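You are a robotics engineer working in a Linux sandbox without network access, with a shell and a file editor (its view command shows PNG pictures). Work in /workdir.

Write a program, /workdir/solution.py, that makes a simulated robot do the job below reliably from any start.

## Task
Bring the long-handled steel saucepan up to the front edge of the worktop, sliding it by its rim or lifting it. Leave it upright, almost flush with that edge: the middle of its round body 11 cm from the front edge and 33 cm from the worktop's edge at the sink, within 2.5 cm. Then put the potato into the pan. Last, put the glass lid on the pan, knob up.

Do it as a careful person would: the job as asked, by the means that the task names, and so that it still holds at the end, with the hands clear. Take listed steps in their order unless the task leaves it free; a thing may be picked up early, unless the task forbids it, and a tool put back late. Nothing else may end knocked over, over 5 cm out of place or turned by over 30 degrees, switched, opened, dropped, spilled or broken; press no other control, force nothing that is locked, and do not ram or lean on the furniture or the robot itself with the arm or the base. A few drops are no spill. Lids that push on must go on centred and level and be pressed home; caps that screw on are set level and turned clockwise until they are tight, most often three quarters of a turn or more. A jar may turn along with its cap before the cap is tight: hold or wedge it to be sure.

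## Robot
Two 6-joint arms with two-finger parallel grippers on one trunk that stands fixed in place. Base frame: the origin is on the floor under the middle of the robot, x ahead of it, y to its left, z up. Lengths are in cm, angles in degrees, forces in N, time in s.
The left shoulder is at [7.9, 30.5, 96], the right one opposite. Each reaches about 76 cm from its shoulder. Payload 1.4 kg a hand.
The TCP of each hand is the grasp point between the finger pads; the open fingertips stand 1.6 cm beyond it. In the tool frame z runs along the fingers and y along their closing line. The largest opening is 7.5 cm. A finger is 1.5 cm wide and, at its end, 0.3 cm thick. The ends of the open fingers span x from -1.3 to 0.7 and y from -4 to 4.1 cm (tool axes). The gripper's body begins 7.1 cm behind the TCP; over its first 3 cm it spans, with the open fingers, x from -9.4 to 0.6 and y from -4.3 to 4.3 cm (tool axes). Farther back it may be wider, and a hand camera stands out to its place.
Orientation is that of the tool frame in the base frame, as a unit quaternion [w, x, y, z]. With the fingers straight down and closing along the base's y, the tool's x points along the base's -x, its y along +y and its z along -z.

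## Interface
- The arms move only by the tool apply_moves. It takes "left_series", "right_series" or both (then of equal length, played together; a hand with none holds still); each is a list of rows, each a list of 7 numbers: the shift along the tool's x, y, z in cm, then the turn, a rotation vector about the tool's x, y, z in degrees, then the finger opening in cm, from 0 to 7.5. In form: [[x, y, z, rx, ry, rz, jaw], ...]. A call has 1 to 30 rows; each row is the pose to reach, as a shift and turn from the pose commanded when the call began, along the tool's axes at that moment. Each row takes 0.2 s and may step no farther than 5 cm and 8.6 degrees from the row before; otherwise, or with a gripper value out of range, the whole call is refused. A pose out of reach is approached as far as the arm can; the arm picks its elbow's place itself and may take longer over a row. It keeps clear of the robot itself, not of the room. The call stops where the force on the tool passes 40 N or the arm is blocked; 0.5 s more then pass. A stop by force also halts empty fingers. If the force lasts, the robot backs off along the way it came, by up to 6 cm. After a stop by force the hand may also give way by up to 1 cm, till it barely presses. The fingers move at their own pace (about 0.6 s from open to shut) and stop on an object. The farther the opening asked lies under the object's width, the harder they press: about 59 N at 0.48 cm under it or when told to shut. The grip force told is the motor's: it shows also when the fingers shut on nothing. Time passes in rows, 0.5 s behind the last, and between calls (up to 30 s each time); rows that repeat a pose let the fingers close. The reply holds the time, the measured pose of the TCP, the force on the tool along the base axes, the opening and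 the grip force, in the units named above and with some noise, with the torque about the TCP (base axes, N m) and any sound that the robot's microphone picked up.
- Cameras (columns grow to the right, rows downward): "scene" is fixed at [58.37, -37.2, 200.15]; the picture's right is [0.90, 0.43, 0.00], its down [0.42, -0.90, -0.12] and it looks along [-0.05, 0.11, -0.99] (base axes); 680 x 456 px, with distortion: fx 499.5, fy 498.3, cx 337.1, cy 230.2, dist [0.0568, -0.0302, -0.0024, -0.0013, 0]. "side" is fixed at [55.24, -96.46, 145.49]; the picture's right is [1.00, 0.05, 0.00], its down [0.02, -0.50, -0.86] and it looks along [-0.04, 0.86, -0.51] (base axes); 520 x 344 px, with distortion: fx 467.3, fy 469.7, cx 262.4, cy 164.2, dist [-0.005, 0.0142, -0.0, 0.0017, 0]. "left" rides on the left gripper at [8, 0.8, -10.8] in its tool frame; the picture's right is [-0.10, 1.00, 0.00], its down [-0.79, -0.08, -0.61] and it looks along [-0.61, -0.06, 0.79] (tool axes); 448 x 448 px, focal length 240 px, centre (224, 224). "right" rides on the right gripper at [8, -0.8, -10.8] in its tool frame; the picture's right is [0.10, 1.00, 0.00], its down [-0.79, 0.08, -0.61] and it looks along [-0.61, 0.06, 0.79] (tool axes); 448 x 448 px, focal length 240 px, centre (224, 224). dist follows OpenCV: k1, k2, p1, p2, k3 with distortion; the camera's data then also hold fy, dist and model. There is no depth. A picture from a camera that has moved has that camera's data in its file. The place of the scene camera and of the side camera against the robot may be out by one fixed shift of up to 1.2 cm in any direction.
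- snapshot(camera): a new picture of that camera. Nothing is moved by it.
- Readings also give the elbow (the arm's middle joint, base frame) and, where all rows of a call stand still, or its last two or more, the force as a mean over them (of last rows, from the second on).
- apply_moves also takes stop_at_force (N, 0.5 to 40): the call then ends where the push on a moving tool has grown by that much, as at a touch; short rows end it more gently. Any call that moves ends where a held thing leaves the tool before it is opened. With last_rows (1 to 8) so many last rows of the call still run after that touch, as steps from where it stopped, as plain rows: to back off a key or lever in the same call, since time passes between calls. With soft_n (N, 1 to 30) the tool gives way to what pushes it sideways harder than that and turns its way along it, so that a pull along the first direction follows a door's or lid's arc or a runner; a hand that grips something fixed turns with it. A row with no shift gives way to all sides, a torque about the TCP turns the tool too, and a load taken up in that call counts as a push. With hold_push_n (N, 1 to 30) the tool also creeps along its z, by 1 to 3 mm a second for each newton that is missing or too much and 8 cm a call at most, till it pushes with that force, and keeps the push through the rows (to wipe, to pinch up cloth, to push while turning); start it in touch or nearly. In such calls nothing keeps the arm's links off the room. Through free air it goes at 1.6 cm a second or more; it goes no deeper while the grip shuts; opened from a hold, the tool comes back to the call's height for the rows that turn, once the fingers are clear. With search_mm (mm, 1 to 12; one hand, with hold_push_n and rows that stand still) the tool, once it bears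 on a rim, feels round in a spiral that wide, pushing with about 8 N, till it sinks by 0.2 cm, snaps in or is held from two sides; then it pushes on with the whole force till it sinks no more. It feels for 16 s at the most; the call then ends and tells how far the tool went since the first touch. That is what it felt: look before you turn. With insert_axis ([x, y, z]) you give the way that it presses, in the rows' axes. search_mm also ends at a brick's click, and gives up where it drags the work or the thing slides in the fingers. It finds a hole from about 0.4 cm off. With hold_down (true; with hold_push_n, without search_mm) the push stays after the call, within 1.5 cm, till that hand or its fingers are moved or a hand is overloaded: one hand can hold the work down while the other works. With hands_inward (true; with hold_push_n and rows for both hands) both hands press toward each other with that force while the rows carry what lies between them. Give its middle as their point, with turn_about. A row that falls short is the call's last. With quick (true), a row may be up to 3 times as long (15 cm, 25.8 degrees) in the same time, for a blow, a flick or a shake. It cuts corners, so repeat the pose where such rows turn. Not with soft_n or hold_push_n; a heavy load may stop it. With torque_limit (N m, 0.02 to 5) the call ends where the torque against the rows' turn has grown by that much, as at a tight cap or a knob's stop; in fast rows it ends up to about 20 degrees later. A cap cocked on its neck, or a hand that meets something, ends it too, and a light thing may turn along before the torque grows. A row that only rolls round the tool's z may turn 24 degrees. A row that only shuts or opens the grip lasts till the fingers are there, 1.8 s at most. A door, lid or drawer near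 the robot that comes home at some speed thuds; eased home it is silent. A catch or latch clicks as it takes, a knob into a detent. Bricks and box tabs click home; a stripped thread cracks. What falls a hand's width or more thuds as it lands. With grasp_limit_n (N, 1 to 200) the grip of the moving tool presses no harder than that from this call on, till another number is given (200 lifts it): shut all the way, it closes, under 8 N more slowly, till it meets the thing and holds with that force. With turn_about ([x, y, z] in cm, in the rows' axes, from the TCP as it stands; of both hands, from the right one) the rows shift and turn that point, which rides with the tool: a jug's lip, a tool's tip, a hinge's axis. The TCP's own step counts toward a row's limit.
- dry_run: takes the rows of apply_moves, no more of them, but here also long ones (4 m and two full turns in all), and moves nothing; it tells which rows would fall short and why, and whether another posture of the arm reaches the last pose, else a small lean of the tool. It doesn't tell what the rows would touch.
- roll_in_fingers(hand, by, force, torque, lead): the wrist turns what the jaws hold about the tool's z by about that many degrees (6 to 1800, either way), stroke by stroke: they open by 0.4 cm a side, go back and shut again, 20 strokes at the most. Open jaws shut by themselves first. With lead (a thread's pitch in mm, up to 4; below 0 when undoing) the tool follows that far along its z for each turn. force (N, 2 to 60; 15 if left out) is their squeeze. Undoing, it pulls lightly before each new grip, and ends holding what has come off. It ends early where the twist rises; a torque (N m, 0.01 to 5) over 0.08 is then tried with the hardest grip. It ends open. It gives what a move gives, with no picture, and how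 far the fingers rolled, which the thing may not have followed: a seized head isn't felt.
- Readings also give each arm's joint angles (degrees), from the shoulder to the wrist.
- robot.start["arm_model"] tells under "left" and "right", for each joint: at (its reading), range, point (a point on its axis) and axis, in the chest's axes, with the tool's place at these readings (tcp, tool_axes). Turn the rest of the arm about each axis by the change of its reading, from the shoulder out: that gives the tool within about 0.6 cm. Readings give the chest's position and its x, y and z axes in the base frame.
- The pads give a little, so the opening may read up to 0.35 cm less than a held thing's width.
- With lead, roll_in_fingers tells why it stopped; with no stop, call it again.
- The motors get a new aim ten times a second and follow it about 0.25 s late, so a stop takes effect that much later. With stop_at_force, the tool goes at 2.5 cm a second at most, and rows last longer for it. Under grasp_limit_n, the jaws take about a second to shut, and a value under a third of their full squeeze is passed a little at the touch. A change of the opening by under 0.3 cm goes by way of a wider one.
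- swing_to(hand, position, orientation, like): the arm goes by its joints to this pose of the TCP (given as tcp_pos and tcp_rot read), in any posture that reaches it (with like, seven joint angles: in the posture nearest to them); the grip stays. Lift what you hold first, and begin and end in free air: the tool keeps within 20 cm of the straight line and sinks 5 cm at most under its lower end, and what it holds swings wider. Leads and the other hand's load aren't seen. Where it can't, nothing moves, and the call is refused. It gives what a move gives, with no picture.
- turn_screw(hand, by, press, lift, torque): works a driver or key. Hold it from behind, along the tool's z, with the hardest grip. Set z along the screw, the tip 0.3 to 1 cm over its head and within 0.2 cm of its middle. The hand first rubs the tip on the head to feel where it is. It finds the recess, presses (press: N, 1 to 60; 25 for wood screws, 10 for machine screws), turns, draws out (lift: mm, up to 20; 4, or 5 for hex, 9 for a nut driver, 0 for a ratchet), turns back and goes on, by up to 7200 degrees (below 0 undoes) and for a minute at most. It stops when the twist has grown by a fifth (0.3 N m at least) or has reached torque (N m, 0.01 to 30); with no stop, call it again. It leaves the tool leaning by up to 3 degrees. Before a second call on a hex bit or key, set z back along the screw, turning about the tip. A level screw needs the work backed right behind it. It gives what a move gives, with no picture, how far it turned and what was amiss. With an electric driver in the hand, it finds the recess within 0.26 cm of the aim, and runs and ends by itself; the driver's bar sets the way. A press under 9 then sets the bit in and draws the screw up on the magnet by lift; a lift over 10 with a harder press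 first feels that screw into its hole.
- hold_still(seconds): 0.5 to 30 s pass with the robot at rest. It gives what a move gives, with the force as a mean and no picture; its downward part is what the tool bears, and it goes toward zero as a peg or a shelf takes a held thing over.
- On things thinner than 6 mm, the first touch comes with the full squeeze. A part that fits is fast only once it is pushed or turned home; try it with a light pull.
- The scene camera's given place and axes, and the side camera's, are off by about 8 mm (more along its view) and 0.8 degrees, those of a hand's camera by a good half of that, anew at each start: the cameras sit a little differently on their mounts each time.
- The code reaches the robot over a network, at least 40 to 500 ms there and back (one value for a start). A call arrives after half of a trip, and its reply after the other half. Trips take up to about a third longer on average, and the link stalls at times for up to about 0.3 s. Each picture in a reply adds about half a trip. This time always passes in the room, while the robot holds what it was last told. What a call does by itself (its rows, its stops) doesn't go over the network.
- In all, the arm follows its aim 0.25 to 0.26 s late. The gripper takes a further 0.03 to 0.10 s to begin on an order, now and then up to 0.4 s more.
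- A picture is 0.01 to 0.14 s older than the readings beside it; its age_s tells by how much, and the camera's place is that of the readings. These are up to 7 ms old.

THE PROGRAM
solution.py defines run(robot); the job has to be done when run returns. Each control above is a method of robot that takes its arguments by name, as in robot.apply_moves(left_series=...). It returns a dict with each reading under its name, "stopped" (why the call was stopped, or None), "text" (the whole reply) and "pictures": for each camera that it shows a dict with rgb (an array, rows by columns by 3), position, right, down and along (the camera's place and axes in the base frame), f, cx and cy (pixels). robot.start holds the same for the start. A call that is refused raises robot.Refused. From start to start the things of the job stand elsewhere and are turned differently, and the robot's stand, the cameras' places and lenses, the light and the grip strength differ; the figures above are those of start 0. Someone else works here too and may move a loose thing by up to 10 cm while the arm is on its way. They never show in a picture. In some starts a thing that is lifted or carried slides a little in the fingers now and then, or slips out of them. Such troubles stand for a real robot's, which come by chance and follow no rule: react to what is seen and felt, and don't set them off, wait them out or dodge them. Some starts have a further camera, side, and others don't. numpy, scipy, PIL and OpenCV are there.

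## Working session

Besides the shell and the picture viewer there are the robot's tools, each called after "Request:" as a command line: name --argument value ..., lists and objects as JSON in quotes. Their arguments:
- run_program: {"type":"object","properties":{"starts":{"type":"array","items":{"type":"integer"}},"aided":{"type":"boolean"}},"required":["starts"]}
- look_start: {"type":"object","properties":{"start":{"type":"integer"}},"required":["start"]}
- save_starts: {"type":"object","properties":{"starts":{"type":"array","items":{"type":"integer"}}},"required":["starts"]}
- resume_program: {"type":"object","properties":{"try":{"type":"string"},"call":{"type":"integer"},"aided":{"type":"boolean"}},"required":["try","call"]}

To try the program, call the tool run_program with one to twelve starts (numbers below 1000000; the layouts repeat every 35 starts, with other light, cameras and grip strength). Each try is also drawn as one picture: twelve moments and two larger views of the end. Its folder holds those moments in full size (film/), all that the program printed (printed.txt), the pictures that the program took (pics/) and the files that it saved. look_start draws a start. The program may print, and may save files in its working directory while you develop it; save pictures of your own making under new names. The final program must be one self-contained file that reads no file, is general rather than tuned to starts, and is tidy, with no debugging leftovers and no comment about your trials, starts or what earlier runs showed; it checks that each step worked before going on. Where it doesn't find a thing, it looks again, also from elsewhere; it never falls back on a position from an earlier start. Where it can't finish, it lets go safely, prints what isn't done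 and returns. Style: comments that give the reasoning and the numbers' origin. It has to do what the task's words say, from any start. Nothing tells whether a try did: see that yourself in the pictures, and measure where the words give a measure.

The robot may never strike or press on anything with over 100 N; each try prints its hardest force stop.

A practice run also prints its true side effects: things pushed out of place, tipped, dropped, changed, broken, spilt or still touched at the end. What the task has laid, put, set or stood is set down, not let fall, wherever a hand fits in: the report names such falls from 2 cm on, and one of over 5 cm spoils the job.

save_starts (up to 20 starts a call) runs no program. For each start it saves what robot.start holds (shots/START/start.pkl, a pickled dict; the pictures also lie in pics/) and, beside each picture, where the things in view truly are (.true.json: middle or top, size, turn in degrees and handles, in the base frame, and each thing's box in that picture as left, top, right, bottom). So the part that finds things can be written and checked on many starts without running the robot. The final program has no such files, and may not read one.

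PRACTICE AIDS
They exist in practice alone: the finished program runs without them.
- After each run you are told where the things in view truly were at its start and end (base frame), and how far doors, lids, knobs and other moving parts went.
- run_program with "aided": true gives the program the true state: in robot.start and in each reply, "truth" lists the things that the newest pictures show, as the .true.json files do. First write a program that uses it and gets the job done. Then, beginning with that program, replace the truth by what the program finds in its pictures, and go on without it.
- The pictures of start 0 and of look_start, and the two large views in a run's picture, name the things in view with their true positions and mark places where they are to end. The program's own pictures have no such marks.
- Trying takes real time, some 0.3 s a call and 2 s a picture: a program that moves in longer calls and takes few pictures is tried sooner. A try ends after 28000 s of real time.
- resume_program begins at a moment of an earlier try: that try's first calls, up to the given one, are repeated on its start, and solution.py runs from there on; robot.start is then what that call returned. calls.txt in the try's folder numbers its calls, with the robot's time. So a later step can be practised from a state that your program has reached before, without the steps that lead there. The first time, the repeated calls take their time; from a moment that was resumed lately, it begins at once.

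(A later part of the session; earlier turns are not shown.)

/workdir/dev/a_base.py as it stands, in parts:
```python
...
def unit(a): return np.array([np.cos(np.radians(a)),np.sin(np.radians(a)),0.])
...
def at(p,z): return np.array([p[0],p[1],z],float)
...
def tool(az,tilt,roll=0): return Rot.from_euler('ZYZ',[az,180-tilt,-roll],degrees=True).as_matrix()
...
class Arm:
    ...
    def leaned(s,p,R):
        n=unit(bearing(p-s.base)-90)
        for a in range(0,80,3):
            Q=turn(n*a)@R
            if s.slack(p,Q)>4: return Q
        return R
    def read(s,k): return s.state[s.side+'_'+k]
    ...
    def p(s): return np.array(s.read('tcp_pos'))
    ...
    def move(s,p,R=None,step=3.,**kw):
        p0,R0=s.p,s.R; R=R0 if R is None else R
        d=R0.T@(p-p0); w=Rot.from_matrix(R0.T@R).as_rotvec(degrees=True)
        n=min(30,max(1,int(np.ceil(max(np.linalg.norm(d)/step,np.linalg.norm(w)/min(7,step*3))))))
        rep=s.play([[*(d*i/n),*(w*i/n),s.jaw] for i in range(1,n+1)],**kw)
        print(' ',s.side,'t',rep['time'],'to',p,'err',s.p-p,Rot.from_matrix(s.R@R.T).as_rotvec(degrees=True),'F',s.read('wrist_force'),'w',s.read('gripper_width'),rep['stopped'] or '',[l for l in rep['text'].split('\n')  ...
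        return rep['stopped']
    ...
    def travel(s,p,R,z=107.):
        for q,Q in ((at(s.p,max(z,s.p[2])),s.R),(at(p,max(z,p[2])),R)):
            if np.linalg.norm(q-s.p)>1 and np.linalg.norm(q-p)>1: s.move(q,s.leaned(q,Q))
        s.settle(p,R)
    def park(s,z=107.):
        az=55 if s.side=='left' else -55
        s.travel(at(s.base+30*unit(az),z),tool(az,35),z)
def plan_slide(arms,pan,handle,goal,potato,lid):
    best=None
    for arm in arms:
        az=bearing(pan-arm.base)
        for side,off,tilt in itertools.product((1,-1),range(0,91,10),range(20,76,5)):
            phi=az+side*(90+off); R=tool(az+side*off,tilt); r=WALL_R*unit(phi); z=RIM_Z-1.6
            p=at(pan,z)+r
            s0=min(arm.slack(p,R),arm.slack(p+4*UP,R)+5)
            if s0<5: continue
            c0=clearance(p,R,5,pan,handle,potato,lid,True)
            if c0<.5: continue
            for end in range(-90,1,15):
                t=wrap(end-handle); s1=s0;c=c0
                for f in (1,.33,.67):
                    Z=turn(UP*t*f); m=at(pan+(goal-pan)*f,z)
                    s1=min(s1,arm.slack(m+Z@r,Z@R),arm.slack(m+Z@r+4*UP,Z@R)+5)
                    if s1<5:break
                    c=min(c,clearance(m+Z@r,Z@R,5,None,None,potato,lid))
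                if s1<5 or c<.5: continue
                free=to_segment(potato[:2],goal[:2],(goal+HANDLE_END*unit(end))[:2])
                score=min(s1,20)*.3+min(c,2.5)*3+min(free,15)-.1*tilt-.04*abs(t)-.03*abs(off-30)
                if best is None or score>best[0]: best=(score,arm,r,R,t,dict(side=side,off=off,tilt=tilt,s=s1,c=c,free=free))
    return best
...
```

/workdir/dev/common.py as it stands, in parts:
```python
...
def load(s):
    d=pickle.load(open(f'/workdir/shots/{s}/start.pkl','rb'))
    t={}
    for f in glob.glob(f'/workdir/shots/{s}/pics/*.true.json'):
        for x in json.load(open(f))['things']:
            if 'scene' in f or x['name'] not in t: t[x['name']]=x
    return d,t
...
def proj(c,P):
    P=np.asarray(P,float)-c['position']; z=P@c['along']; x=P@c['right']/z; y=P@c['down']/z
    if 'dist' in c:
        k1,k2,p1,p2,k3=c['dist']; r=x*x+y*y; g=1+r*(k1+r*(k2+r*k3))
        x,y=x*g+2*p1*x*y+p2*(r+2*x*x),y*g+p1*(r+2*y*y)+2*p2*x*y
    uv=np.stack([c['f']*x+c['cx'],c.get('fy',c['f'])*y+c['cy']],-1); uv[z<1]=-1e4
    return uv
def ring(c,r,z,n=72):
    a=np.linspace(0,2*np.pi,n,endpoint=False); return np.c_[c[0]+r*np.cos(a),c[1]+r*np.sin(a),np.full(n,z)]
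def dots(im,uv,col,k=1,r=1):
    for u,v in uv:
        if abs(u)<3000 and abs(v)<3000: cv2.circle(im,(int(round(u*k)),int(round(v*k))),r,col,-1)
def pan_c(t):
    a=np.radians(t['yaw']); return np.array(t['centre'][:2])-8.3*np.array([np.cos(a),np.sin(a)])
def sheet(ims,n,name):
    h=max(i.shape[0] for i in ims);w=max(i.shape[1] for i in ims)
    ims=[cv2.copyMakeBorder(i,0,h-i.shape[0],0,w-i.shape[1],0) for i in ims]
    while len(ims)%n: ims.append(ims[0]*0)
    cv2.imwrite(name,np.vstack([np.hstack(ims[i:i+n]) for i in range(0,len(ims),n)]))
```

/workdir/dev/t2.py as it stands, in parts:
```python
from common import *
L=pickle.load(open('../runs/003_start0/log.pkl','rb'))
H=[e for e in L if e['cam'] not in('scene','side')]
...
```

Request:
run_program --starts '[4]' --aided true

```text
start 4: the program ran to its end; ended at 160 s after 129 calls; force stops 0; side effects: none; picture: runs/004_start4/film.png
truly, at the start (base frame, cm): saucepan middle [67.5, -11.0, 94.9], turned -90.0 degrees; long worktop top [47.0, 42.0, 90.0], turned -90.0 degrees; potato middle [51.5, -27.4, 92.6], turned 60.0 degrees; saucepan lid middle [50.0, 23.0, 92.9], turned -90.0 degrees; dishwasher start button middle [35.4, -23.6, 79.1], slid to -0.0 (shut 0.0, open 0.2); dishwasher program dial middle [34.5, 4.3, 79.7], turned to 0.0 degrees (shut 0.0, open 240.0); bottle brush middle [63.5, 30.0, 93.2], turned -92.0 degrees; cutlery drawer middle [53.2, 60.5, 72.7], slid to 0.0 (shut 0.0, open 46.0); dish brush middle [70.5, 27.0, 92.0], turned -86.0 degrees
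truly, at the end (base frame, cm): saucepan middle [48.9, -7.1, 94.9], turned -49.0 degrees; long worktop top [47.0, 42.0, 90.0], turned -90.0 degrees; potato middle [42.1, -1.8, 93.1], turned 39.0 degrees; saucepan lid middle [43.5, -0.9, 101.6], turned -120.0 degrees; dishwasher start button middle [35.4, -23.6, 79.1], slid to -0.0 (shut 0.0, open 0.2)
truly, parts that move: dishwasher start button slides from 0 (shut) to 2 (open) mm: -0 at the start, -0 to -0 on the way, -0 at the end; dishwasher program dial turns from 0 (shut) to 240 (open) degrees: 0 at the start, 0 to 0 on the way, 0 at the end; cutlery drawer slides from 0 (shut) to 460 (open) mm: 0 at the start, 0 to 0 on the way, 0 at the end
 0.    0.07] [-0.12  0.32  0.  ] F [-5.3, 0.5, -1.2] w 7.47  
  left fingers 0 3.97 50.8 [50.03 22.94 95.48] [-3.8, 0.7, -0.9] None
TRUE {'name': 'saucepan lid', 'centre': [50.0, 23.1, 92.9], 'size': [18.0, 18.0, 5.8], 'yaw': -90.0, 'tilt': 0, 'foot_top_z': [90.0, 95.8], 'handles': [[50.0, 23.1, 95.2]]}
  left t 137.6 to [ 50.  23. 107.] err [-0.37  0.04 -1.12] [ 0.1   2.23 -0.22] F [-8.5, 2.1, -10.0] w 3.97  
TRUE {'name': 'saucepan lid', 'centre': [49.5, 23.2, 103.3], 'size': [18.0, 18.0, 5.8], 'yaw': -90.0, 'tilt': 2, 'foot_top_z': [100.0, 106.6], 'handles': [[49.6, 23.1, 105.6]]}
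  left t 141.6 to [ 43.45  -0.84 107.  ] err [ 0.09  0.28 -0.21] [ 1.39 -0.18  0.49] F [-8.9, 8.7, -11.0] w 3.97  
  left t 142.5 to [ 43.45  -0.84 107.  ] err [ 0.09  0.01 -0.13] [ 0.5  -0.05 -0.18] F [-1.2, 1.3, -3.2] w 3.97  
  left t 143.4 to [ 43.45  -0.84 107.  ] err [ 0.04 -0.09 -0.2 ] [ 0.26  0.04 -0.14] F [9.6, -6.0, 3.1] w 3.97  
TRUE {'name': 'saucepan lid', 'centre': [43.4, -0.6, 103.7], 'size': [18.0, 18.0, 5.8], 'yaw': -120.0, 'tilt': 1, 'foot_top_z': [100.5, 106.9], 'handles': [[43.4, -0.7, 106.1]]}
  left t 146.1 to [ 43.45  -0.84 104.7 ] err [ 0.3  -0.19 -0.11] [-0.11  0.17 -0.03] F [6.5, -4.9, 2.6] w 3.97  
TRUE {'name': 'saucepan lid', 'centre': [43.6, -0.9, 101.6], 'size': [18.0, 18.0, 5.8], 'yaw': -121.0, 'tilt': 1, 'foot_top_z': [98.6, 104.7], 'handles': [[43.6, -0.9, 104.0]]}
  left t 147.5 to [ 43.45  -0.84 103.7 ] err [ 0.17 -0.21  0.88] [-1.32 -1.05 -0.02] F [5.9, -4.8, 3.1] w 3.97  
TRUE {'name': 'saucepan lid', 'centre': [43.5, -0.9, 101.6], 'size': [18.0, 18.0, 5.8], 'yaw': -120.0, 'tilt': 1, 'foot_top_z': [98.6, 104.7], 'handles': [[43.5, -0.9, 104.0]]}
  left fingers 7 7.0 0.0 [ 43.72  -1.13 104.62] [4.7, -3.1, 2.4] None
  left t 150.9 to [ 41.4    0.78 107.62] err [ 0.32 -0.25  0.52] [-0.91 -1.14 -0.08] F [4.3, -3.7, 3.5] w 7.0  
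  left t 152.6 to [ 37.09   4.35 110.14] err [-0.05 -0.17  0.02] [0. 0. 0.] F [5.6, -4.5, 5.2] w 7.0  
  left t 157.2 to [ 23.2  54.6 110. ] err [-0.49  0.07  0.01] [-0.04  0.43 -0.53] F [-0.5, -2.1, -2.3] w 7.0  
  left t 158.1 to [ 23.2  54.6 110. ] err [-0.25  0.09  0.09] [-0.12  0.24  0.48] F [-2.5, -1.2, -2.8] w 7.0  
  left t 159.1 to [ 23.2  54.6 110. ] err [0.01 0.06 0.06] [-0.18 -0.04  0.29] F [0.0, 0.4, 0.4] w 7.0  
TRUE {'name': 'saucepan lid', 'centre': [43.5, -0.9, 101.6], 'size': [18.0, 18.0, 5.8], 'yaw': -120.0, 'tilt': 0, 'foot_top_z': [98.6, 104.6], 'handles': [[43.5, -0.9, 103.9]]}
[43.45 -0.84 90.  ]
```

```bash
cd /workdir/runs/004_start4 && grep -v "to \[ *23.2" printed.txt | sed "s/'size': \[[^]]*\], //; s/'handles.*//; s/'name': //" | sed -n '14,66p' | cut -c1-170; cd ../../dev; cat > v1.py <<'E'
from common import *
import sys
L=pickle.load(open(sys.argv[1]+'/log.pkl','rb'));ims=[]
for e in L:
    T=e['T']
    if e['cam'] in('scene','side'): continue
    c=e['pic'];im=c['rgb'][:,:,::-1].copy()
    dots(im,proj(c,ring(pan_c(T['saucepan']),8.9,99.7)),(0,0,255))
    l=T['saucepan lid']['centre'];dots(im,proj(c,ring(l,9,l[2]-1.9)),(0,255,0));dots(im,proj(c,ring(l,2,l[2]+2.3,12)),(0,255,0))
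    dots(im,proj(c,[T['potato']['centre']]),(255,0,0),r=3)
    im=im[:330].copy();cv2.putText(im,e['tag'],(5,320),0,.7,(0,255,255),2)
    ims.append(im)
sheet(ims,5,'/workdir/dev/o.png')
E
python3 v1.py ../runs/004_start4
```

```text
{'side': 1, 'off': 30, 'tilt': 60, 's': np.float64(16.873909896980184), 'c': np.float64(1.5513409144007677), 'free': np.float64(14.071424945612298)} 45.0
  right t 46.3 to [ 54.7   -8.37 109.  ] err [ 0.63 -0.65  0.23] [-0.63 -1.   -1.22] F [4.1, 1.7, 3.9] w 7.5  
  right t 47.2 to [ 54.7   -8.37 109.  ] err [ 0.14  0.01 -0.56] [-0.19  0.6   0.6 ] F [10.0, 3.8, 6.1] w 7.5  
  right t 48.2 to [ 54.7   -8.37 109.  ] err [ 0.01 -0.02 -0.25] [-0.08  0.51  0.38] F [-4.3, -1.9, -4.4] w 7.5  
  right t 50.2 to [ 59.53   0.63 104.1 ] err [-0.35 -0.3   0.81] [ 0.01 -0.34 -0.93] F [-10.3, -5.1, -4.7] w 5.03  
  right t 51.1 to [ 59.53   0.63 104.1 ] err [-0.06  0.03  0.04] [ 0.   -0.21  0.01] F [-4.4, -2.0, -1.6] w 5.03  
  right t 53.5 to [60.71  2.25 98.1 ] err [0.08 0.26 0.66] [ 0.39 -0.84  0.92] F [1.8, -0.4, 2.7] w 5.03  
  right t 54.4 to [60.71  2.25 98.1 ] err [0.05 0.18 0.04] [0.28 0.04 0.11] F [1.5, 0.6, 1.3] w 5.03  
  right t 55.3 to [60.71  2.25 98.1 ] err [ 0.05  0.06 -0.23] [-0.21  0.09  0.14] F [-3.2, -2.2, -0.2] w 5.03  
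  right fingers 0 0.75 32.5 [61.    2.26 98.14] [-2.9, -0.4, 0.5] None
TRUE {'saucepan', 'centre': [66.6, -11.5, 94.9], 'yaw': -95.0, 'tilt': 0, 'foot_top_z': [90.0, 99.8], 
  right t 62.5 to [47.59  0.62 98.1 ] err [ 1.65 -0.13 -0.05] [-0.26 -3.48 -2.14] F [8.2, 3.1, 1.2] w 0.7  
TRUE {'saucepan', 'centre': [59.0, -10.7, 94.9], 'yaw': -75.0, 'tilt': 0, 'foot_top_z': [90.0, 99.7], 
  right t 66.4 to [35.7 -1.3 98.1] err [ 0.04 -0.38  0.39] [-0.57  0.41  0.53] F [3.7, -1.4, 0.2] w 0.69  
TRUE {'saucepan', 'centre': [49.2, -7.2, 94.9], 'yaw': -48.0, 'tilt': 1, 'foot_top_z': [89.7, 100.2], 
  right t 67.7 to [35.7 -1.3 98.1] err [ 0.01 -0.18  0.33] [ 0.02 -0.19 -0.31] F [3.3, -2.1, 1.1] w 0.69  
  right t 68.6 to [35.7 -1.3 98.1] err [-0.04 -0.06  0.2 ] [ 0.1  -0.33 -0.21] F [-1.9, -2.2, -0.6] w 0.69  
  right t 69.5 to [35.7 -1.3 98.1] err [-0.05 -0.05  0.19] [ 0.04 -0.41 -0.25] F [1.0, -3.0, 2.5] w 0.69  
  right fingers 4 4.01 0.7 [34.27 -0.93 97.93] [-0.2, -0.5, 0.9] None
  right t 73.2 to [ 34.27  -0.93 103.93] err [-0.29 -0.12 -0.91] [-0.34  2.23  0.01] F [-1.5, 0.9, -4.2] w 3.97  
  right t 74.4 to [ 33.98  -1.05 107.  ] err [-0.06  0.    0.62] [ 0.48 -0.8   0.15] F [-5.1, -0.4, -4.5] w 3.97  
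TRUE {'saucepan', 'centre': [48.9, -7.1, 94.9], 'yaw': -49.0, 'tilt': 0, 'foot_top_z': [90.0, 99.7], 
pan off [-0.55 -0.84  0.  ]
[array([ 0.  , 25.  ,  0.  , 18.6 ,  6.21]), array([10.  ,  0.  ,  1.  ,  7.33,  1.41])]
  right t 86.6 to [ 50.02 -29.96 104.  ] err [ 0.2  -0.64  0.14] [-0.69 -0.64 -1.34] F [-7.4, -0.2, -5.3] w 7.48  
  right t 87.8 to [ 50.02 -29.96  98.94] err [0.06 0.09 0.14] [ 0.06 -0.47  0.19] F [6.3, -2.0, 3.2] w 7.48  
  right t 88.7 to [ 50.02 -29.96  98.94] err [-0.17  0.16 -0.07] [0.14 0.51 0.33] F [-3.0, -0.9, -0.1] w 7.48  
  right t 89.6 to [ 50.02 -29.96  98.94] err [-0.13  0.11 -0.08] [0.22 0.43 0.22] F [-8.8, 1.0, -3.0] w 7.48  
  right t 91.4 to [ 50.65 -28.86  96.23] err [ 0.23 -0.13  0.26] [ 0.2  -0.54  0.35] F [0.9, -0.7, 2.4] w 7.48  
  right t 92.3 to [ 50.65 -28.86  96.23] err [ 0.14  0.01 -0.05] [ 0.08 -0.14 -0.16] F [0.5, -0.8, 1.5] w 7.48  
  right t 94.1 to [ 51.5 -27.4  92.8] err [-0.03 -0.05  0.22] [ 0.21 -0.35 -0.13] F [0.5, -0.5, 2.2] w 7.48  
  right t 95.0 to [ 51.5 -27.4  92.8] err [-0.1   0.03 -0.21] [-0.43  0.21  0.05] F [-5.9, -0.5, -0.5] w 7.48  
  right t 96.0 to [ 51.5 -27.4  92.8] err [-0.1  -0.05 -0.22] [-0.34  0.27  0.07] F [-9.8, -0.2, -2.1] w 7.48  
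TRUE {'potato', 'centre': [51.5, -27.4, 92.6], 'yaw': 60.0, 'tilt': 0, 'foot_top_z': [90.0, 95.3]}
  right fingers 0 6.48 39.9 [ 51.44 -27.41  92.54] [-5.1, -0.8, -0.6] None
TRUE {'potato', 'centre': [51.4, -27.4, 92.6], 'yaw': 60.0, 'tilt': 0, 'foot_top_z': [90.0, 95.3]}
  right t 100.4 to [ 51.5 -27.4 104.5] err [-0.06 -0.02 -0.75] [-0.36  1.16 -0.22] F [-3.4, -0.1, -3.1] w 6.48  
TRUE {'potato', 'centre': [51.5, -27.3, 103.9], 'yaw': 60.0, 'tilt': 5, 'foot_top_z': [100.8, 106.9]}
  right t 104.2 to [ 42.67  -1.45 104.5 ] err [-0.1  -0.22  0.2 ] [ 0.34 -0.19  0.33] F [-3.0, -1.7, -3.3] w 6.44  
  right t 105.1 to [ 42.67  -1.45 104.5 ] err [0.08 0.09 0.1 ] [-0.13  0.29  0.02] F [-3.8, -2.9, -3.2] w 6.44  
  right t 106.0 to [ 42.67  -1.45 104.5 ] err [ 0.04  0.06 -0.01] [-0.17  0.4   0.03] F [1.3, 0.2, 0.1] w 6.44  
TRUE {'potato', 'centre': [42.8, -1.3, 104.2], 'yaw': 41.0, 'tilt': 4, 'foot_top_z': [101.3, 107.2]}
  right t 108.4 to [42.67 -1.45 97.5 ] err [ 0.06 -0.    0.38] [ 0.32 -1.08 -0.32] F [-9.6, -7.1, -5.5] w 6.44  
  right t 110.1 to [42.67 -1.45 93.8 ] err [0.2  0.07 0.24] [-0.21 -0.13 -0.29] F [-8.3, -5.9, -4.3] w 6.44  
TRUE {'potato', 'centre': [42.9, -1.3, 93.7], 'yaw': 41.0, 'tilt': 16, 'foot_top_z': [89.7, 97.6]}
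  right fingers 7.5 7.49 0.1 [42.89 -1.29 93.87] [3.3, 2.0, 0.9] None
  right t 113.8 to [42.67 -1.45 97.5 ] err [ 0.03 -0.09 -0.87] [-0.47  0.83 -0.18] F [3.9, 2.5, -0.6] w 7.49  
  right t 115.3 to [ 42.7   -1.54 107.  ] err [-0.12 -0.04  0.35] [ 0.1  -0.24  0.36] F [2.3, 2.5, 0.2] w 7.49  
TRUE {'potato', 'centre': [42.1, -1.8, 93.1], 'yaw': 39.0, 'tilt': 0, 'foot_top_z': [90.5, 95.8]}
pan off [-0.55 -0.84  0.  ]
[35, array([ 0.  , 27.75,  7.41]), array([ 0.  , 14.97,  5.37])]
  left t 125.4 to [ 42.1   24.26 107.  ] err [-0.37  0.38 -0.12] [0.14 0.34 0.69] F [-3.9, 1.3, -3.5] w 7.47  
  left t 126.7 to [ 42.1   24.26 100.4 ] err [ 0.45 -0.02 -0.1 ] [ 0.29 -0.04  0.15] F [4.8, -0.2, 2.8] w 7.47  
```

View /workdir/dev/o.png

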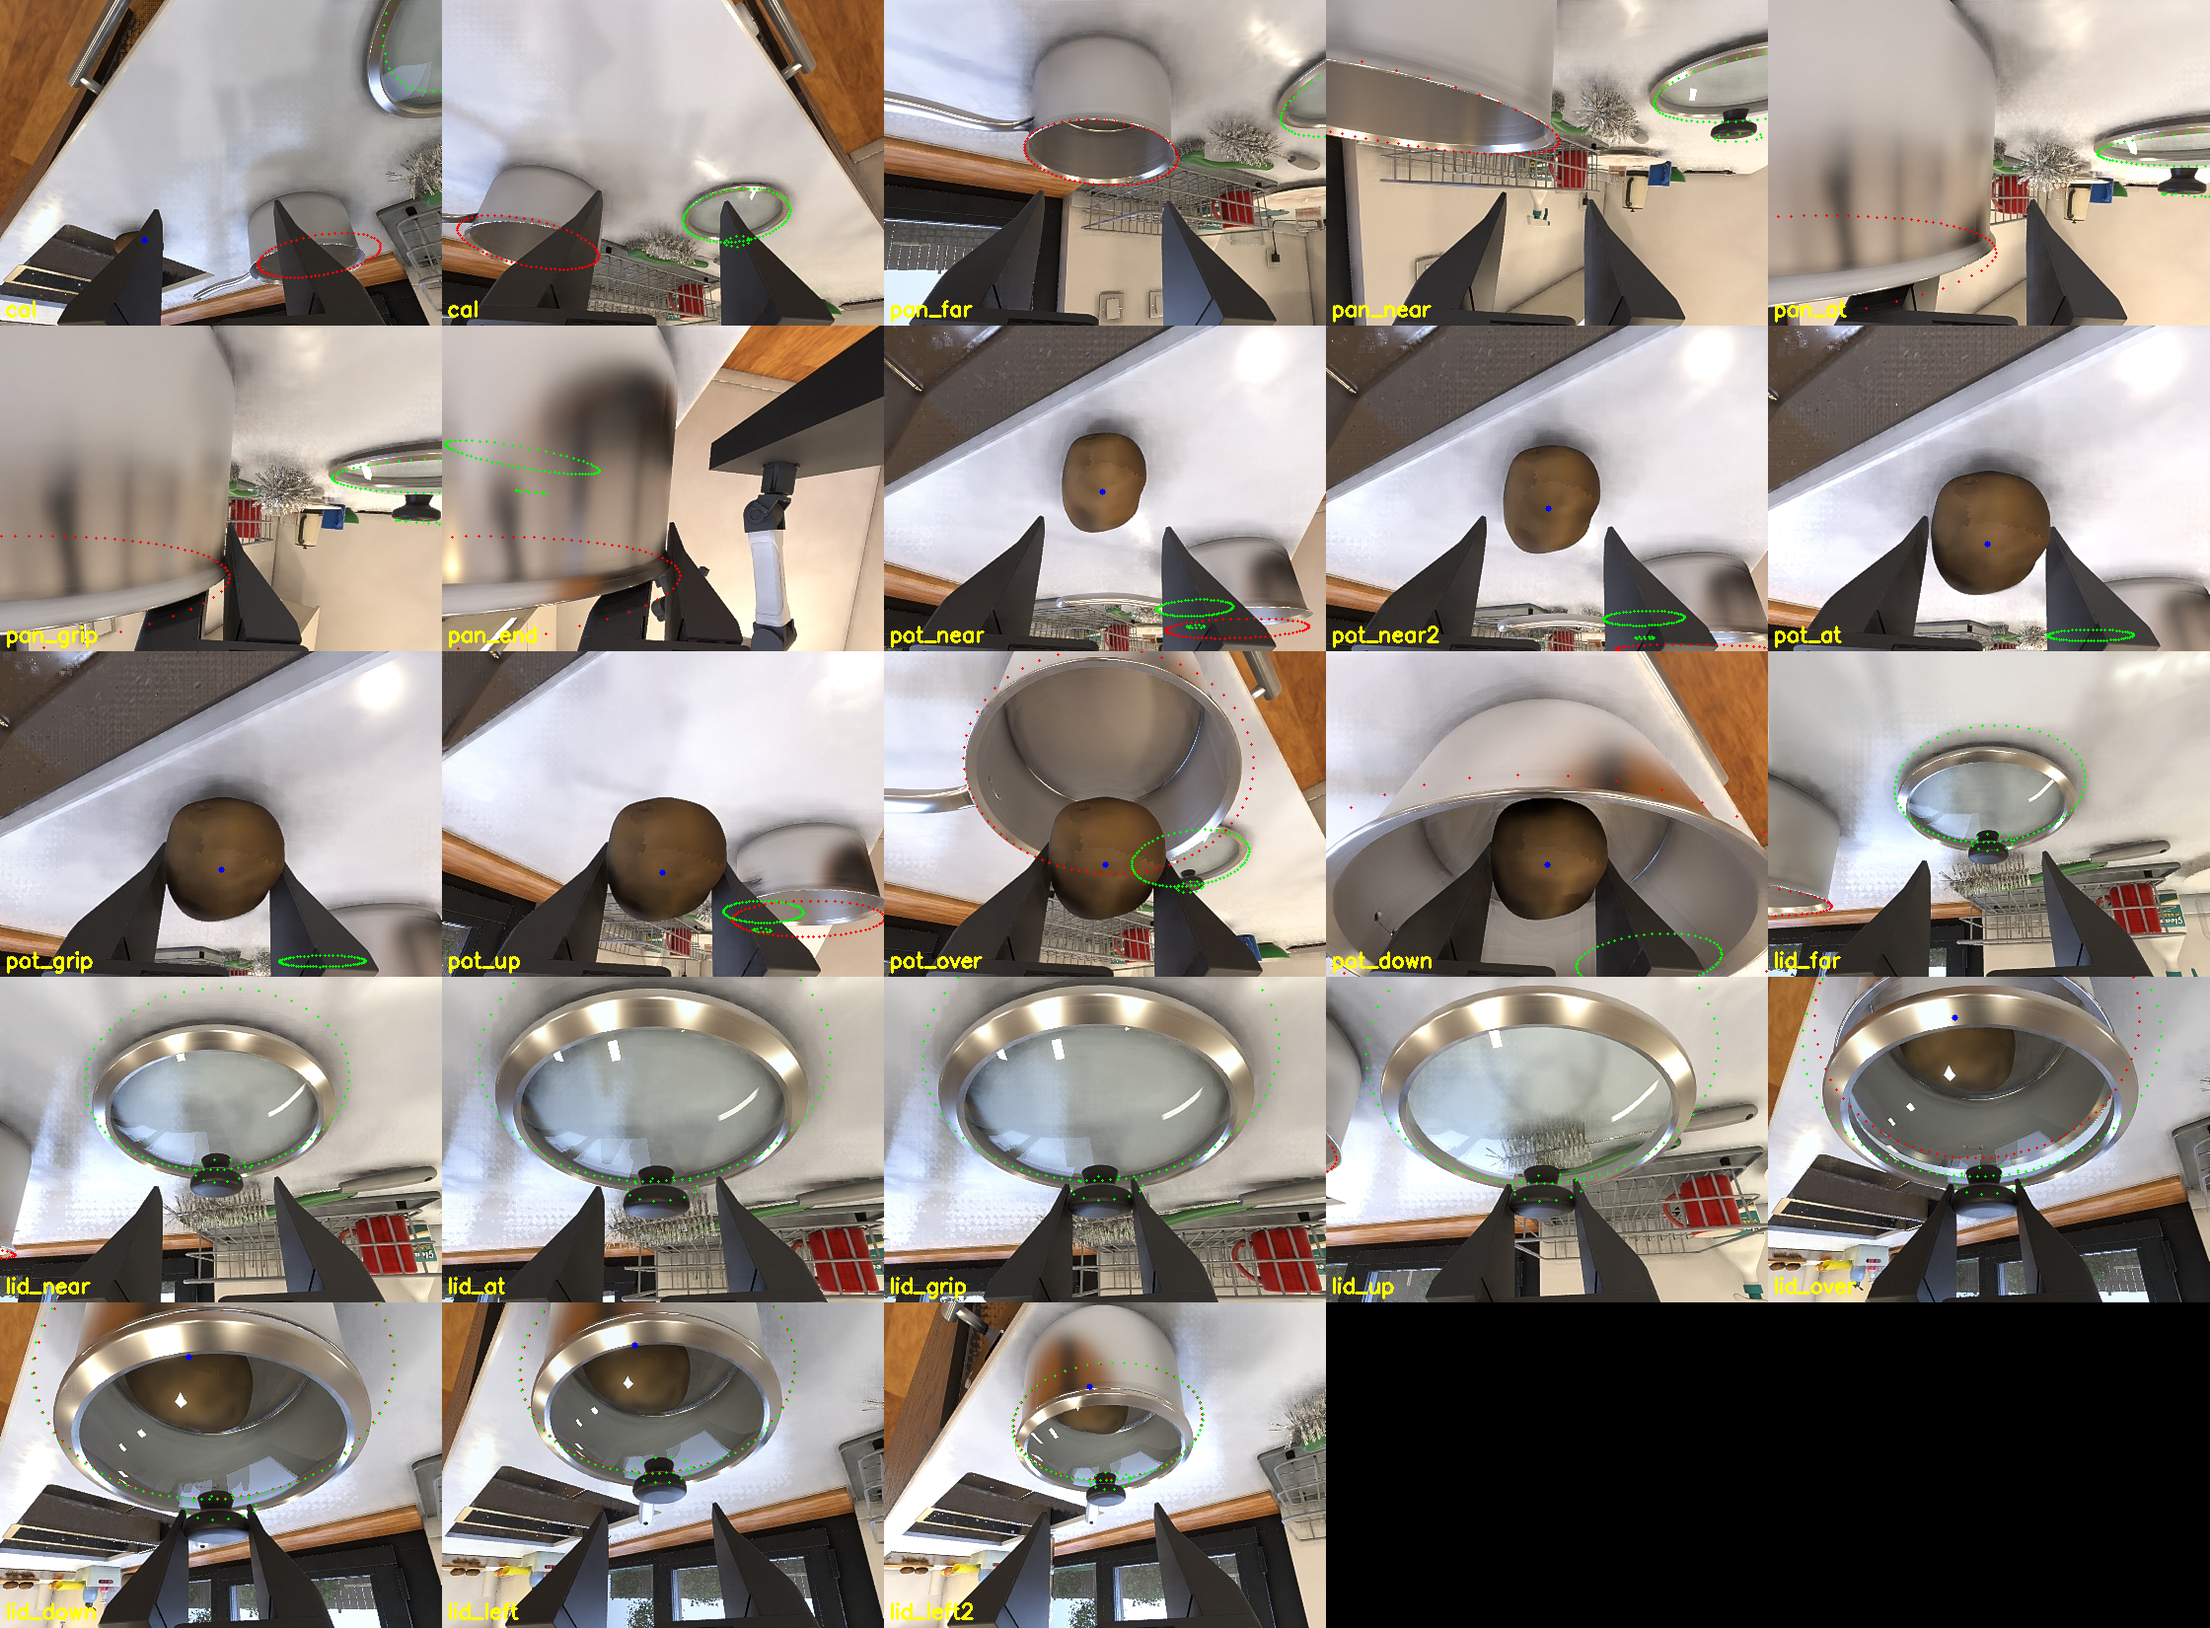

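```bash
cd /workdir/dev && python3 - <<'E'
s=open('a_base.py').read()
s=s.replace("r=WALL_R*unit(phi);","r=WALL_R*unit(phi)+.9*unit(az+side*off);")
s=s.replace("s.travel(at(s.base+30*unit(az),z),tool(az,35),z)","q=at(s.p,z)\n        if z>s.p[2]+1: s.move(q,s.leaned(q,s.R))\n        s.move(at(s.base+30*unit(az),z),tool(az,35))")
open('a_base.py','w').write(s)
E
cat a_base.py e2.py > ../solution.py
```

```text
(no output)
```

Request:
run_program --starts '[8,7,14,27,18,26,2,31,11,16,23,10]' --aided true

```text
start 8: the program ran to its end; ended at 135 s after 119 calls; force stops 0; side effects: none; picture: runs/005_start8/film.png
truly, at the start (base frame, cm): saucepan middle [72.8, -14.6, 94.9], turned -90.0 degrees; long worktop top [52.0, 47.0, 90.0], turned -90.0 degrees; potato middle [52.9, -21.7, 92.6], turned 175.0 degrees; saucepan lid middle [55.0, 28.0, 92.9], turned -90.0 degrees; dishwasher power button middle [40.4, 15.1, 79.1], slid to -0.0 (shut 0.0, open 0.2); dishwasher program dial middle [39.5, 9.3, 79.7], turned to 0.0 degrees (shut 0.0, open 240.0); bottle brush middle [68.5, 35.0, 93.2], turned -92.0 degrees
truly, at the end (base frame, cm): saucepan middle [54.8, -0.1, 94.9], turned -41.0 degrees; long worktop top [52.0, 47.0, 90.0], turned -90.0 degrees; potato middle [48.0, 5.2, 93.1], turned -140.0 degrees; saucepan lid middle [48.5, 5.4, 101.5], turned -117.0 degrees
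truly, parts that move: dishwasher power button slides from 0 (shut) to 2 (open) mm: -0 at the start, -0 to -0 on the way, -0 at the end; dishwasher program dial turns from 0 (shut) to 240 (open) degrees: 0 at the start, 0 to 0 on the way, 0 at the end; dishwasher start button slides from 0 (shut) to 2 (open) mm: -0 at the start, -0 to -0 on the way, -0 at the end
12 97.9 ] err [0.19 0.04 0.25] [-0.02 -0.6   0.01] F [2.1, 0.1, 1.3] w 7.53  
  left t 112.6 to [55.  28.  95.4] err [-0.42 -0.04 -0.29] [ 0.05  0.95 -0.1 ] F [-4.9, -0.3, -1.1] w 7.53  
  left t 113.4 to [55.  28.  95.4] err [ 0.07 -0.01 -0.08] [-0.12 -0.02 -0.04] F [-2.7, 0.0, 0.0] w 7.53  
  left fingers 0 3.98 58.1 [55.07 28.08 95.32] [-4.4, -0.8, 0.7] None
TRUE {'name': 'saucepan lid', 'centre': [55.0, 28.0, 92.9], 'size': [18.0, 18.0, 5.8], 'yaw': -90.0, 'tilt': 0, 'foot_top_z': [90.0, 95.9], 'handles': [[55.0, 28.0, 95.2]]}
  left t 117.2 to [ 55.  28. 107.] err [-0.63 -0.01 -1.5 ] [0.15 2.66 0.04] F [-7.2, 0.3, -7.8] w 3.98  
TRUE {'name': 'saucepan lid', 'centre': [54.2, 28.1, 103.0], 'size': [18.0, 18.0, 5.8], 'yaw': -90.0, 'tilt': 3, 'foot_top_z': [99.6, 106.4], 'handles': [[54.3, 28.1, 105.3]]}
  left t 120.6 to [ 48.54   5.35 107.  ] err [ 0.05  0.45 -0.44] [1.27 0.35 0.17] F [-6.1, 4.0, -8.8] w 3.98  
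  left t 121.4 to [ 48.54   5.35 107.  ] err [ 0.08  0.29 -0.22] [ 0.68  0.09 -0.15] F [0.6, -0.3, -2.1] w 3.98  
  left t 122.2 to [ 48.54   5.35 107.  ] err [-0.12 -0.07 -0.17] [ 0.3   0.2  -0.06] F [2.5, -2.6, -0.4] w 3.98  
TRUE {'name': 'saucepan lid', 'centre': [48.4, 5.0, 104.2], 'size': [18.0, 18.0, 5.8], 'yaw': -118.0, 'tilt': 1, 'foot_top_z': [101.1, 107.4], 'handles': [[48.4, 4.9, 106.6]]}
  left t 124.4 to [ 48.54   5.35 104.7 ] err [ 0.18 -0.18  0.17] [ 0.02 -0.1   0.12] F [8.7, -4.6, 3.4] w 3.98  
TRUE {'name': 'saucepan lid', 'centre': [48.7, 4.8, 102.2], 'size': [18.0, 18.0, 5.8], 'yaw': -118.0, 'tilt': 1, 'foot_top_z': [99.2, 105.3], 'handles': [[48.7, 4.8, 104.6]]}
  left t 125.8 to [ 48.54   5.35 103.7 ] err [ 0.19 -0.03  0.84] [-0.6  -1.28  0.28] F [3.7, -1.8, 2.6] w 3.98  
TRUE {'name': 'saucepan lid', 'centre': [48.8, 5.1, 102.0], 'size': [18.0, 18.0, 5.8], 'yaw': -117.0, 'tilt': 1, 'foot_top_z': [98.8, 105.1], 'handles': [[48.7, 5.1, 104.3]]}
  left fingers 7 7.0 0.1 [ 49.28   4.9  104.93] [4.1, -2.8, 2.1] None
  left t 128.8 to [ 46.68   6.4  107.93] err [ 0.3  -0.22  0.59] [-0.94 -1.29 -0.11] F [3.9, -1.5, 2.1] w 7.0  
  left t 130.2 to [ 41.79   9.19 110.52] err [0.13 0.05 0.21] [0. 0. 0.] F [3.8, -1.8, 4.1] w 7.0  
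  left t 134.4 to [ 23.21  54.56 110.  ] err [-0.41 -0.31 -0.04] [-0.27  0.65 -0.14] F [-0.9, -4.0, -5.2] w 7.0  
TRUE {'name': 'saucepan lid', 'centre': [48.5, 5.4, 101.5], 'size': [18.0, 18.0, 5.8], 'yaw': -117.0, 'tilt': 0, 'foot_top_z': [98.6, 104.5], 'handles': [[48.5, 5.4, 103.8]]}
[48.54  5.35 90.  ]

start 7: the program ran to its end; ended at 210 s after 168 calls; force stops 0; side effects: none; picture: runs/005_start7/film.png
truly, at the start (base frame, cm): saucepan middle [69.5, -24.7, 94.9], turned -90.0 degrees; long worktop top [47.0, 37.0, 90.0], turned -90.0 degrees; potato middle [54.5, -30.6, 92.6], turned 101.0 degrees; saucepan lid middle [49.3, 8.4, 92.9], turned -91.0 degrees; dishwasher start button middle [35.4, -28.5, 79.1], slid to -0.0 (shut 0.0, open 0.2); cutlery drawer middle [53.2, 55.5, 72.7], slid to 0.0 (shut 0.0, open 46.0); bottle brush middle [63.5, 25.0, 93.2], turned -92.0 degrees
truly, at the end (base frame, cm): saucepan middle [50.4, -8.1, 94.9], turned -27.0 degrees; long worktop top [47.0, 37.0, 90.0], turned -90.0 degrees; potato middle [41.9, -4.5, 93.1], turned 34.0 degrees; saucepan lid middle [43.1, -4.3, 101.5], turned -116.0 degrees
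truly, parts that move: dishwasher start button slides from 0 (shut) to 2 (open) mm: -0 at the start, -0 to -0 on the way, -0 at the end; cutlery drawer slides from 0 (shut) to 460 (open) mm: 0 at the start, 0 to 0 on the way, 0 at the end; dishwasher program dial turns from 0 (shut) to 240 (open) degrees: 0 at the start, 0 to 0 on the way, 0 at the end
-0.06  0.12] [-0.19 -0.18  0.1 ] F [3.4, -1.9, 2.6] w 7.5  
  left t 182.6 to [49.1 17.  95.4] err [-0.33  0.04 -0.35] [0.3  0.38 0.  ] F [-4.8, 1.6, -1.3] w 7.5  
  left t 183.5 to [49.1 17.  95.4] err [ 0.14 -0.02  0.01] [ 0.05 -0.32  0.07] F [-3.2, 0.6, -0.2] w 7.5  
  left fingers 0 4.01 56.0 [49.33 17.01 95.45] [-5.4, 1.4, -1.2] None
TRUE {'name': 'saucepan lid', 'centre': [49.1, 17.0, 92.9], 'size': [18.0, 18.0, 5.8], 'yaw': -90.0, 'tilt': 0, 'foot_top_z': [90.0, 95.9], 'handles': [[49.1, 17.0, 95.2]]}
  left t 188.2 to [ 49.1  17.  107. ] err [-0.72  0.34 -1.17] [0.83 2.5  0.07] F [-7.9, 1.7, -7.6] w 4.01  
TRUE {'name': 'saucepan lid', 'centre': [48.1, 17.4, 103.3], 'size': [18.0, 18.0, 5.8], 'yaw': -90.0, 'tilt': 3, 'foot_top_z': [99.8, 106.8], 'handles': [[48.2, 17.4, 105.6]]}
  left t 192.2 to [ 43.    -4.33 107.  ] err [ 0.5   0.41 -0.11] [ 1.1  -0.22  0.34] F [-5.8, 6.4, -8.7] w 4.01  
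  left t 193.2 to [ 43.    -4.33 107.  ] err [ 0.15 -0.02 -0.31] [ 0.78  0.21 -0.47] F [4.0, -2.5, 1.2] w 4.01  
  left t 194.1 to [ 43.    -4.33 107.  ] err [ 0.03 -0.17 -0.61] [0.6  0.6  0.05] F [2.6, -2.5, -1.4] w 4.01  
TRUE {'name': 'saucepan lid', 'centre': [43.1, -4.3, 103.6], 'size': [18.0, 18.0, 5.8], 'yaw': -116.0, 'tilt': 2, 'foot_top_z': [100.3, 106.8], 'handles': [[43.1, -4.4, 105.9]]}
  left t 196.8 to [ 43.    -4.33 104.7 ] err [-0.14 -0.07 -0.1 ] [0.2  0.25 0.09] F [7.3, -6.5, 2.9] w 4.01  
TRUE {'name': 'saucepan lid', 'centre': [42.9, -4.2, 101.7], 'size': [18.0, 18.0, 5.8], 'yaw': -116.0, 'tilt': 1, 'foot_top_z': [98.6, 104.9], 'handles': [[42.9, -4.2, 104.0]]}
  left t 198.4 to [ 43.    -4.33 103.7 ] err [-0.02 -0.15  0.7 ] [-0.54 -0.63  0.1 ] F [3.5, -3.8, 1.4] w 4.01  
TRUE {'name': 'saucepan lid', 'centre': [43.0, -4.3, 101.6], 'size': [18.0, 18.0, 5.8], 'yaw': -116.0, 'tilt': 0, 'foot_top_z': [98.6, 104.5], 'handles': [[43.0, -4.3, 103.9]]}
  left fingers 7 7.02 0.1 [ 43.5   -4.9  105.44] [3.8, -3.7, 2.8] None
  left t 202.5 to [ 41.3   -2.86 108.44] err [ 0.18 -0.11  0.54] [-1.16 -1.26  0.01] F [4.4, -4.3, 1.9] w 7.02  
  left t 204.2 to [ 37.08   1.11 110.98] err [ 0.06 -0.1  -0.18] [ 0.22  0.14 -0.09] F [6.1, -4.4, 5.6] w 7.02  
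  left t 209.2 to [ 23.22  54.58 110.  ] err [-0.39 -0.03  0.25] [-0.51  0.31 -0.54] F [-0.3, -4.9, -5.8] w 7.02  
TRUE {'name': 'saucepan lid', 'centre': [43.1, -4.3, 101.5], 'size': [18.0, 18.0, 5.8], 'yaw': -116.0, 'tilt': 0, 'foot_top_z': [98.6, 104.5], 'handles': [[43.1, -4.3, 103.9]]}
[43.   -4.33 90.  ]

start 14: the program ran to its end; ended at 141 s after 114 calls; force stops 0; side effects: none; picture: runs/005_start14/film.png
truly, at the start (base frame, cm): saucepan middle [65.6, 9.3, 94.9], turned -90.0 degrees; long worktop top [42.0, 67.0, 90.0], turned -90.0 degrees; potato middle [48.0, -1.0, 92.6], turned 171.0 degrees; saucepan lid middle [45.0, 48.0, 92.9], turned -90.0 degrees; colander tray middle [55.5, -45.5, 85.2], turned -90.0 degrees; dishwasher power button middle [30.4, 35.1, 79.1], slid to -0.0 (shut 0.0, open 0.2); dishwasher program dial middle [29.5, 29.3, 79.7], turned to 0.0 degrees (shut 0.0, open 240.0); waste cover middle [62.2, -44.2, 67.6], turned -90.0 degrees; bottle brush middle [58.5, 55.0, 93.2], turned -92.0 degrees; dish brush middle [65.5, 52.0, 92.0], turned -86.0 degrees
truly, at the end (base frame, cm): saucepan middle [46.2, 20.2, 94.9], turned -33.0 degrees; long worktop top [42.0, 67.0, 90.0], turned -90.0 degrees; potato middle [36.3, 25.1, 93.1], turned 174.0 degrees; saucepan lid middle [39.3, 24.8, 101.6], turned -124.0 degrees; bottle brush middle [58.5, 55.0, 93.2], turned -92.0 degrees; colander tray middle [55.5, -45.5, 85.2], turned -90.0 degrees
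truly, parts that move: dishwasher power button slides from 0 (shut) to 2 (open) mm: -0 at the start, -0 to -0 on the way, -0 at the end; dishwasher program dial turns from 0 (shut) to 240 (open) degrees: 0 at the start, 0 to 0 on the way, 0 at the end; tap spout turns from 0 (shut) to 50 (open) degrees: 0 at the start, 0 to 0 on the way, 0 at the end; cutlery drawer slides from 0 (shut) to 460 (open) mm: 0 at the start, 0 to 0 on the way, 0 at the end
5] [ 0.28 -0.46  0.02] F [-6.1, -3.1, -2.3] w 7.52  
  left t 113.2 to [42.28 46.74 97.9 ] err [ 0.04  0.06 -0.05] [ 0.14 -0.    0.13] F [-6.1, -2.5, -3.5] w 7.52  
  left t 115.3 to [45.  48.  95.4] err [-0.08 -0.05  0.02] [ 0.06  0.01 -0.03] F [-4.8, -2.6, -0.4] w 7.52  
  left fingers 0 4.02 36.2 [45.07 48.14 95.45] [-4.0, -1.7, -0.2] None
TRUE {'name': 'saucepan lid', 'centre': [45.1, 47.8, 92.9], 'size': [18.0, 18.0, 5.8], 'yaw': -90.0, 'tilt': 0, 'foot_top_z': [90.0, 95.9], 'handles': [[45.1, 47.8, 95.2]]}
  left t 120.7 to [ 45.  48. 107.] err [-0.39 -0.15 -1.02] [-0.91  1.84 -0.16] F [-9.9, -4.6, -9.3] w 4.02  
TRUE {'name': 'saucepan lid', 'centre': [44.6, 47.5, 103.4], 'size': [18.0, 18.0, 5.8], 'yaw': -90.0, 'tilt': 2, 'foot_top_z': [100.0, 106.8], 'handles': [[44.7, 47.6, 105.8]]}
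  left t 124.7 to [ 39.24  24.72 107.  ] err [ 0.08  0.07 -0.65] [ 0.67  0.9  -0.31] F [7.8, -0.8, 2.6] w 4.02  
  left t 125.7 to [ 39.24  24.72 107.  ] err [-0.04  0.06 -0.42] [0.53 0.55 0.13] F [2.1, 0.1, -5.4] w 4.02  
  left t 126.6 to [ 39.24  24.72 107.  ] err [ 0.01  0.03 -0.06] [ 0.18 -0.01 -0.07] F [0.1, -0.2, -5.8] w 4.02  
TRUE {'name': 'saucepan lid', 'centre': [39.3, 24.8, 104.4], 'size': [18.0, 18.0, 5.8], 'yaw': -124.0, 'tilt': 0, 'foot_top_z': [101.4, 107.4], 'handles': [[39.3, 24.8, 106.7]]}
  left t 129.5 to [ 39.24  24.72 104.7 ] err [0.06 0.03 0.5 ] [ 0.28 -0.13 -0.04] F [3.2, -0.3, 1.3] w 4.02  
TRUE {'name': 'saucepan lid', 'centre': [39.3, 24.8, 102.6], 'size': [18.0, 18.0, 5.8], 'yaw': -124.0, 'tilt': 0, 'foot_top_z': [99.6, 105.6], 'handles': [[39.3, 24.8, 105.0]]}
  left t 131.3 to [ 39.24  24.72 103.7 ] err [0.07 0.07 0.41] [-0.22 -1.18  0.2 ] F [-2.3, 0.6, -3.4] w 4.02  
TRUE {'name': 'saucepan lid', 'centre': [39.3, 24.8, 101.6], 'size': [18.0, 18.0, 5.8], 'yaw': -124.0, 'tilt': 0, 'foot_top_z': [98.6, 104.6], 'handles': [[39.3, 24.8, 103.9]]}
  left fingers 7 6.99 0.1 [ 39.63  24.66 104.39] [2.4, -1.1, 1.1] None
  left t 135.0 to [ 36.67  25.13 107.39] err [ 0.22 -0.04 -0.06] [-0.13 -0.68 -0.13] F [0.5, 0.4, -2.4] w 6.99  
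  left t 136.7 to [ 30.96  26.03 109.33] err [0.21 0.03 0.58] [-0.11 -0.97  0.11] F [1.1, -0.8, 0.8] w 6.99  
  left t 139.8 to [ 23.22  54.57 110.  ] err [-0.33 -0.48 -0.44] [-0.52  0.88 -0.61] F [-2.0, -4.7, -6.7] w 6.99  
TRUE {'name': 'saucepan lid', 'centre': [39.3, 24.8, 101.6], 'size': [18.0, 18.0, 5.8], 'yaw': -124.0, 'tilt': 0, 'foot_top_z': [98.6, 104.6], 'handles': [[39.3, 24.8, 103.9]]}
[39.24 24.72 90.  ]

start 27: the program ran to its end; ended at 138 s after 119 calls; force stops 0; side effects: none; picture: runs/005_start27/film.png
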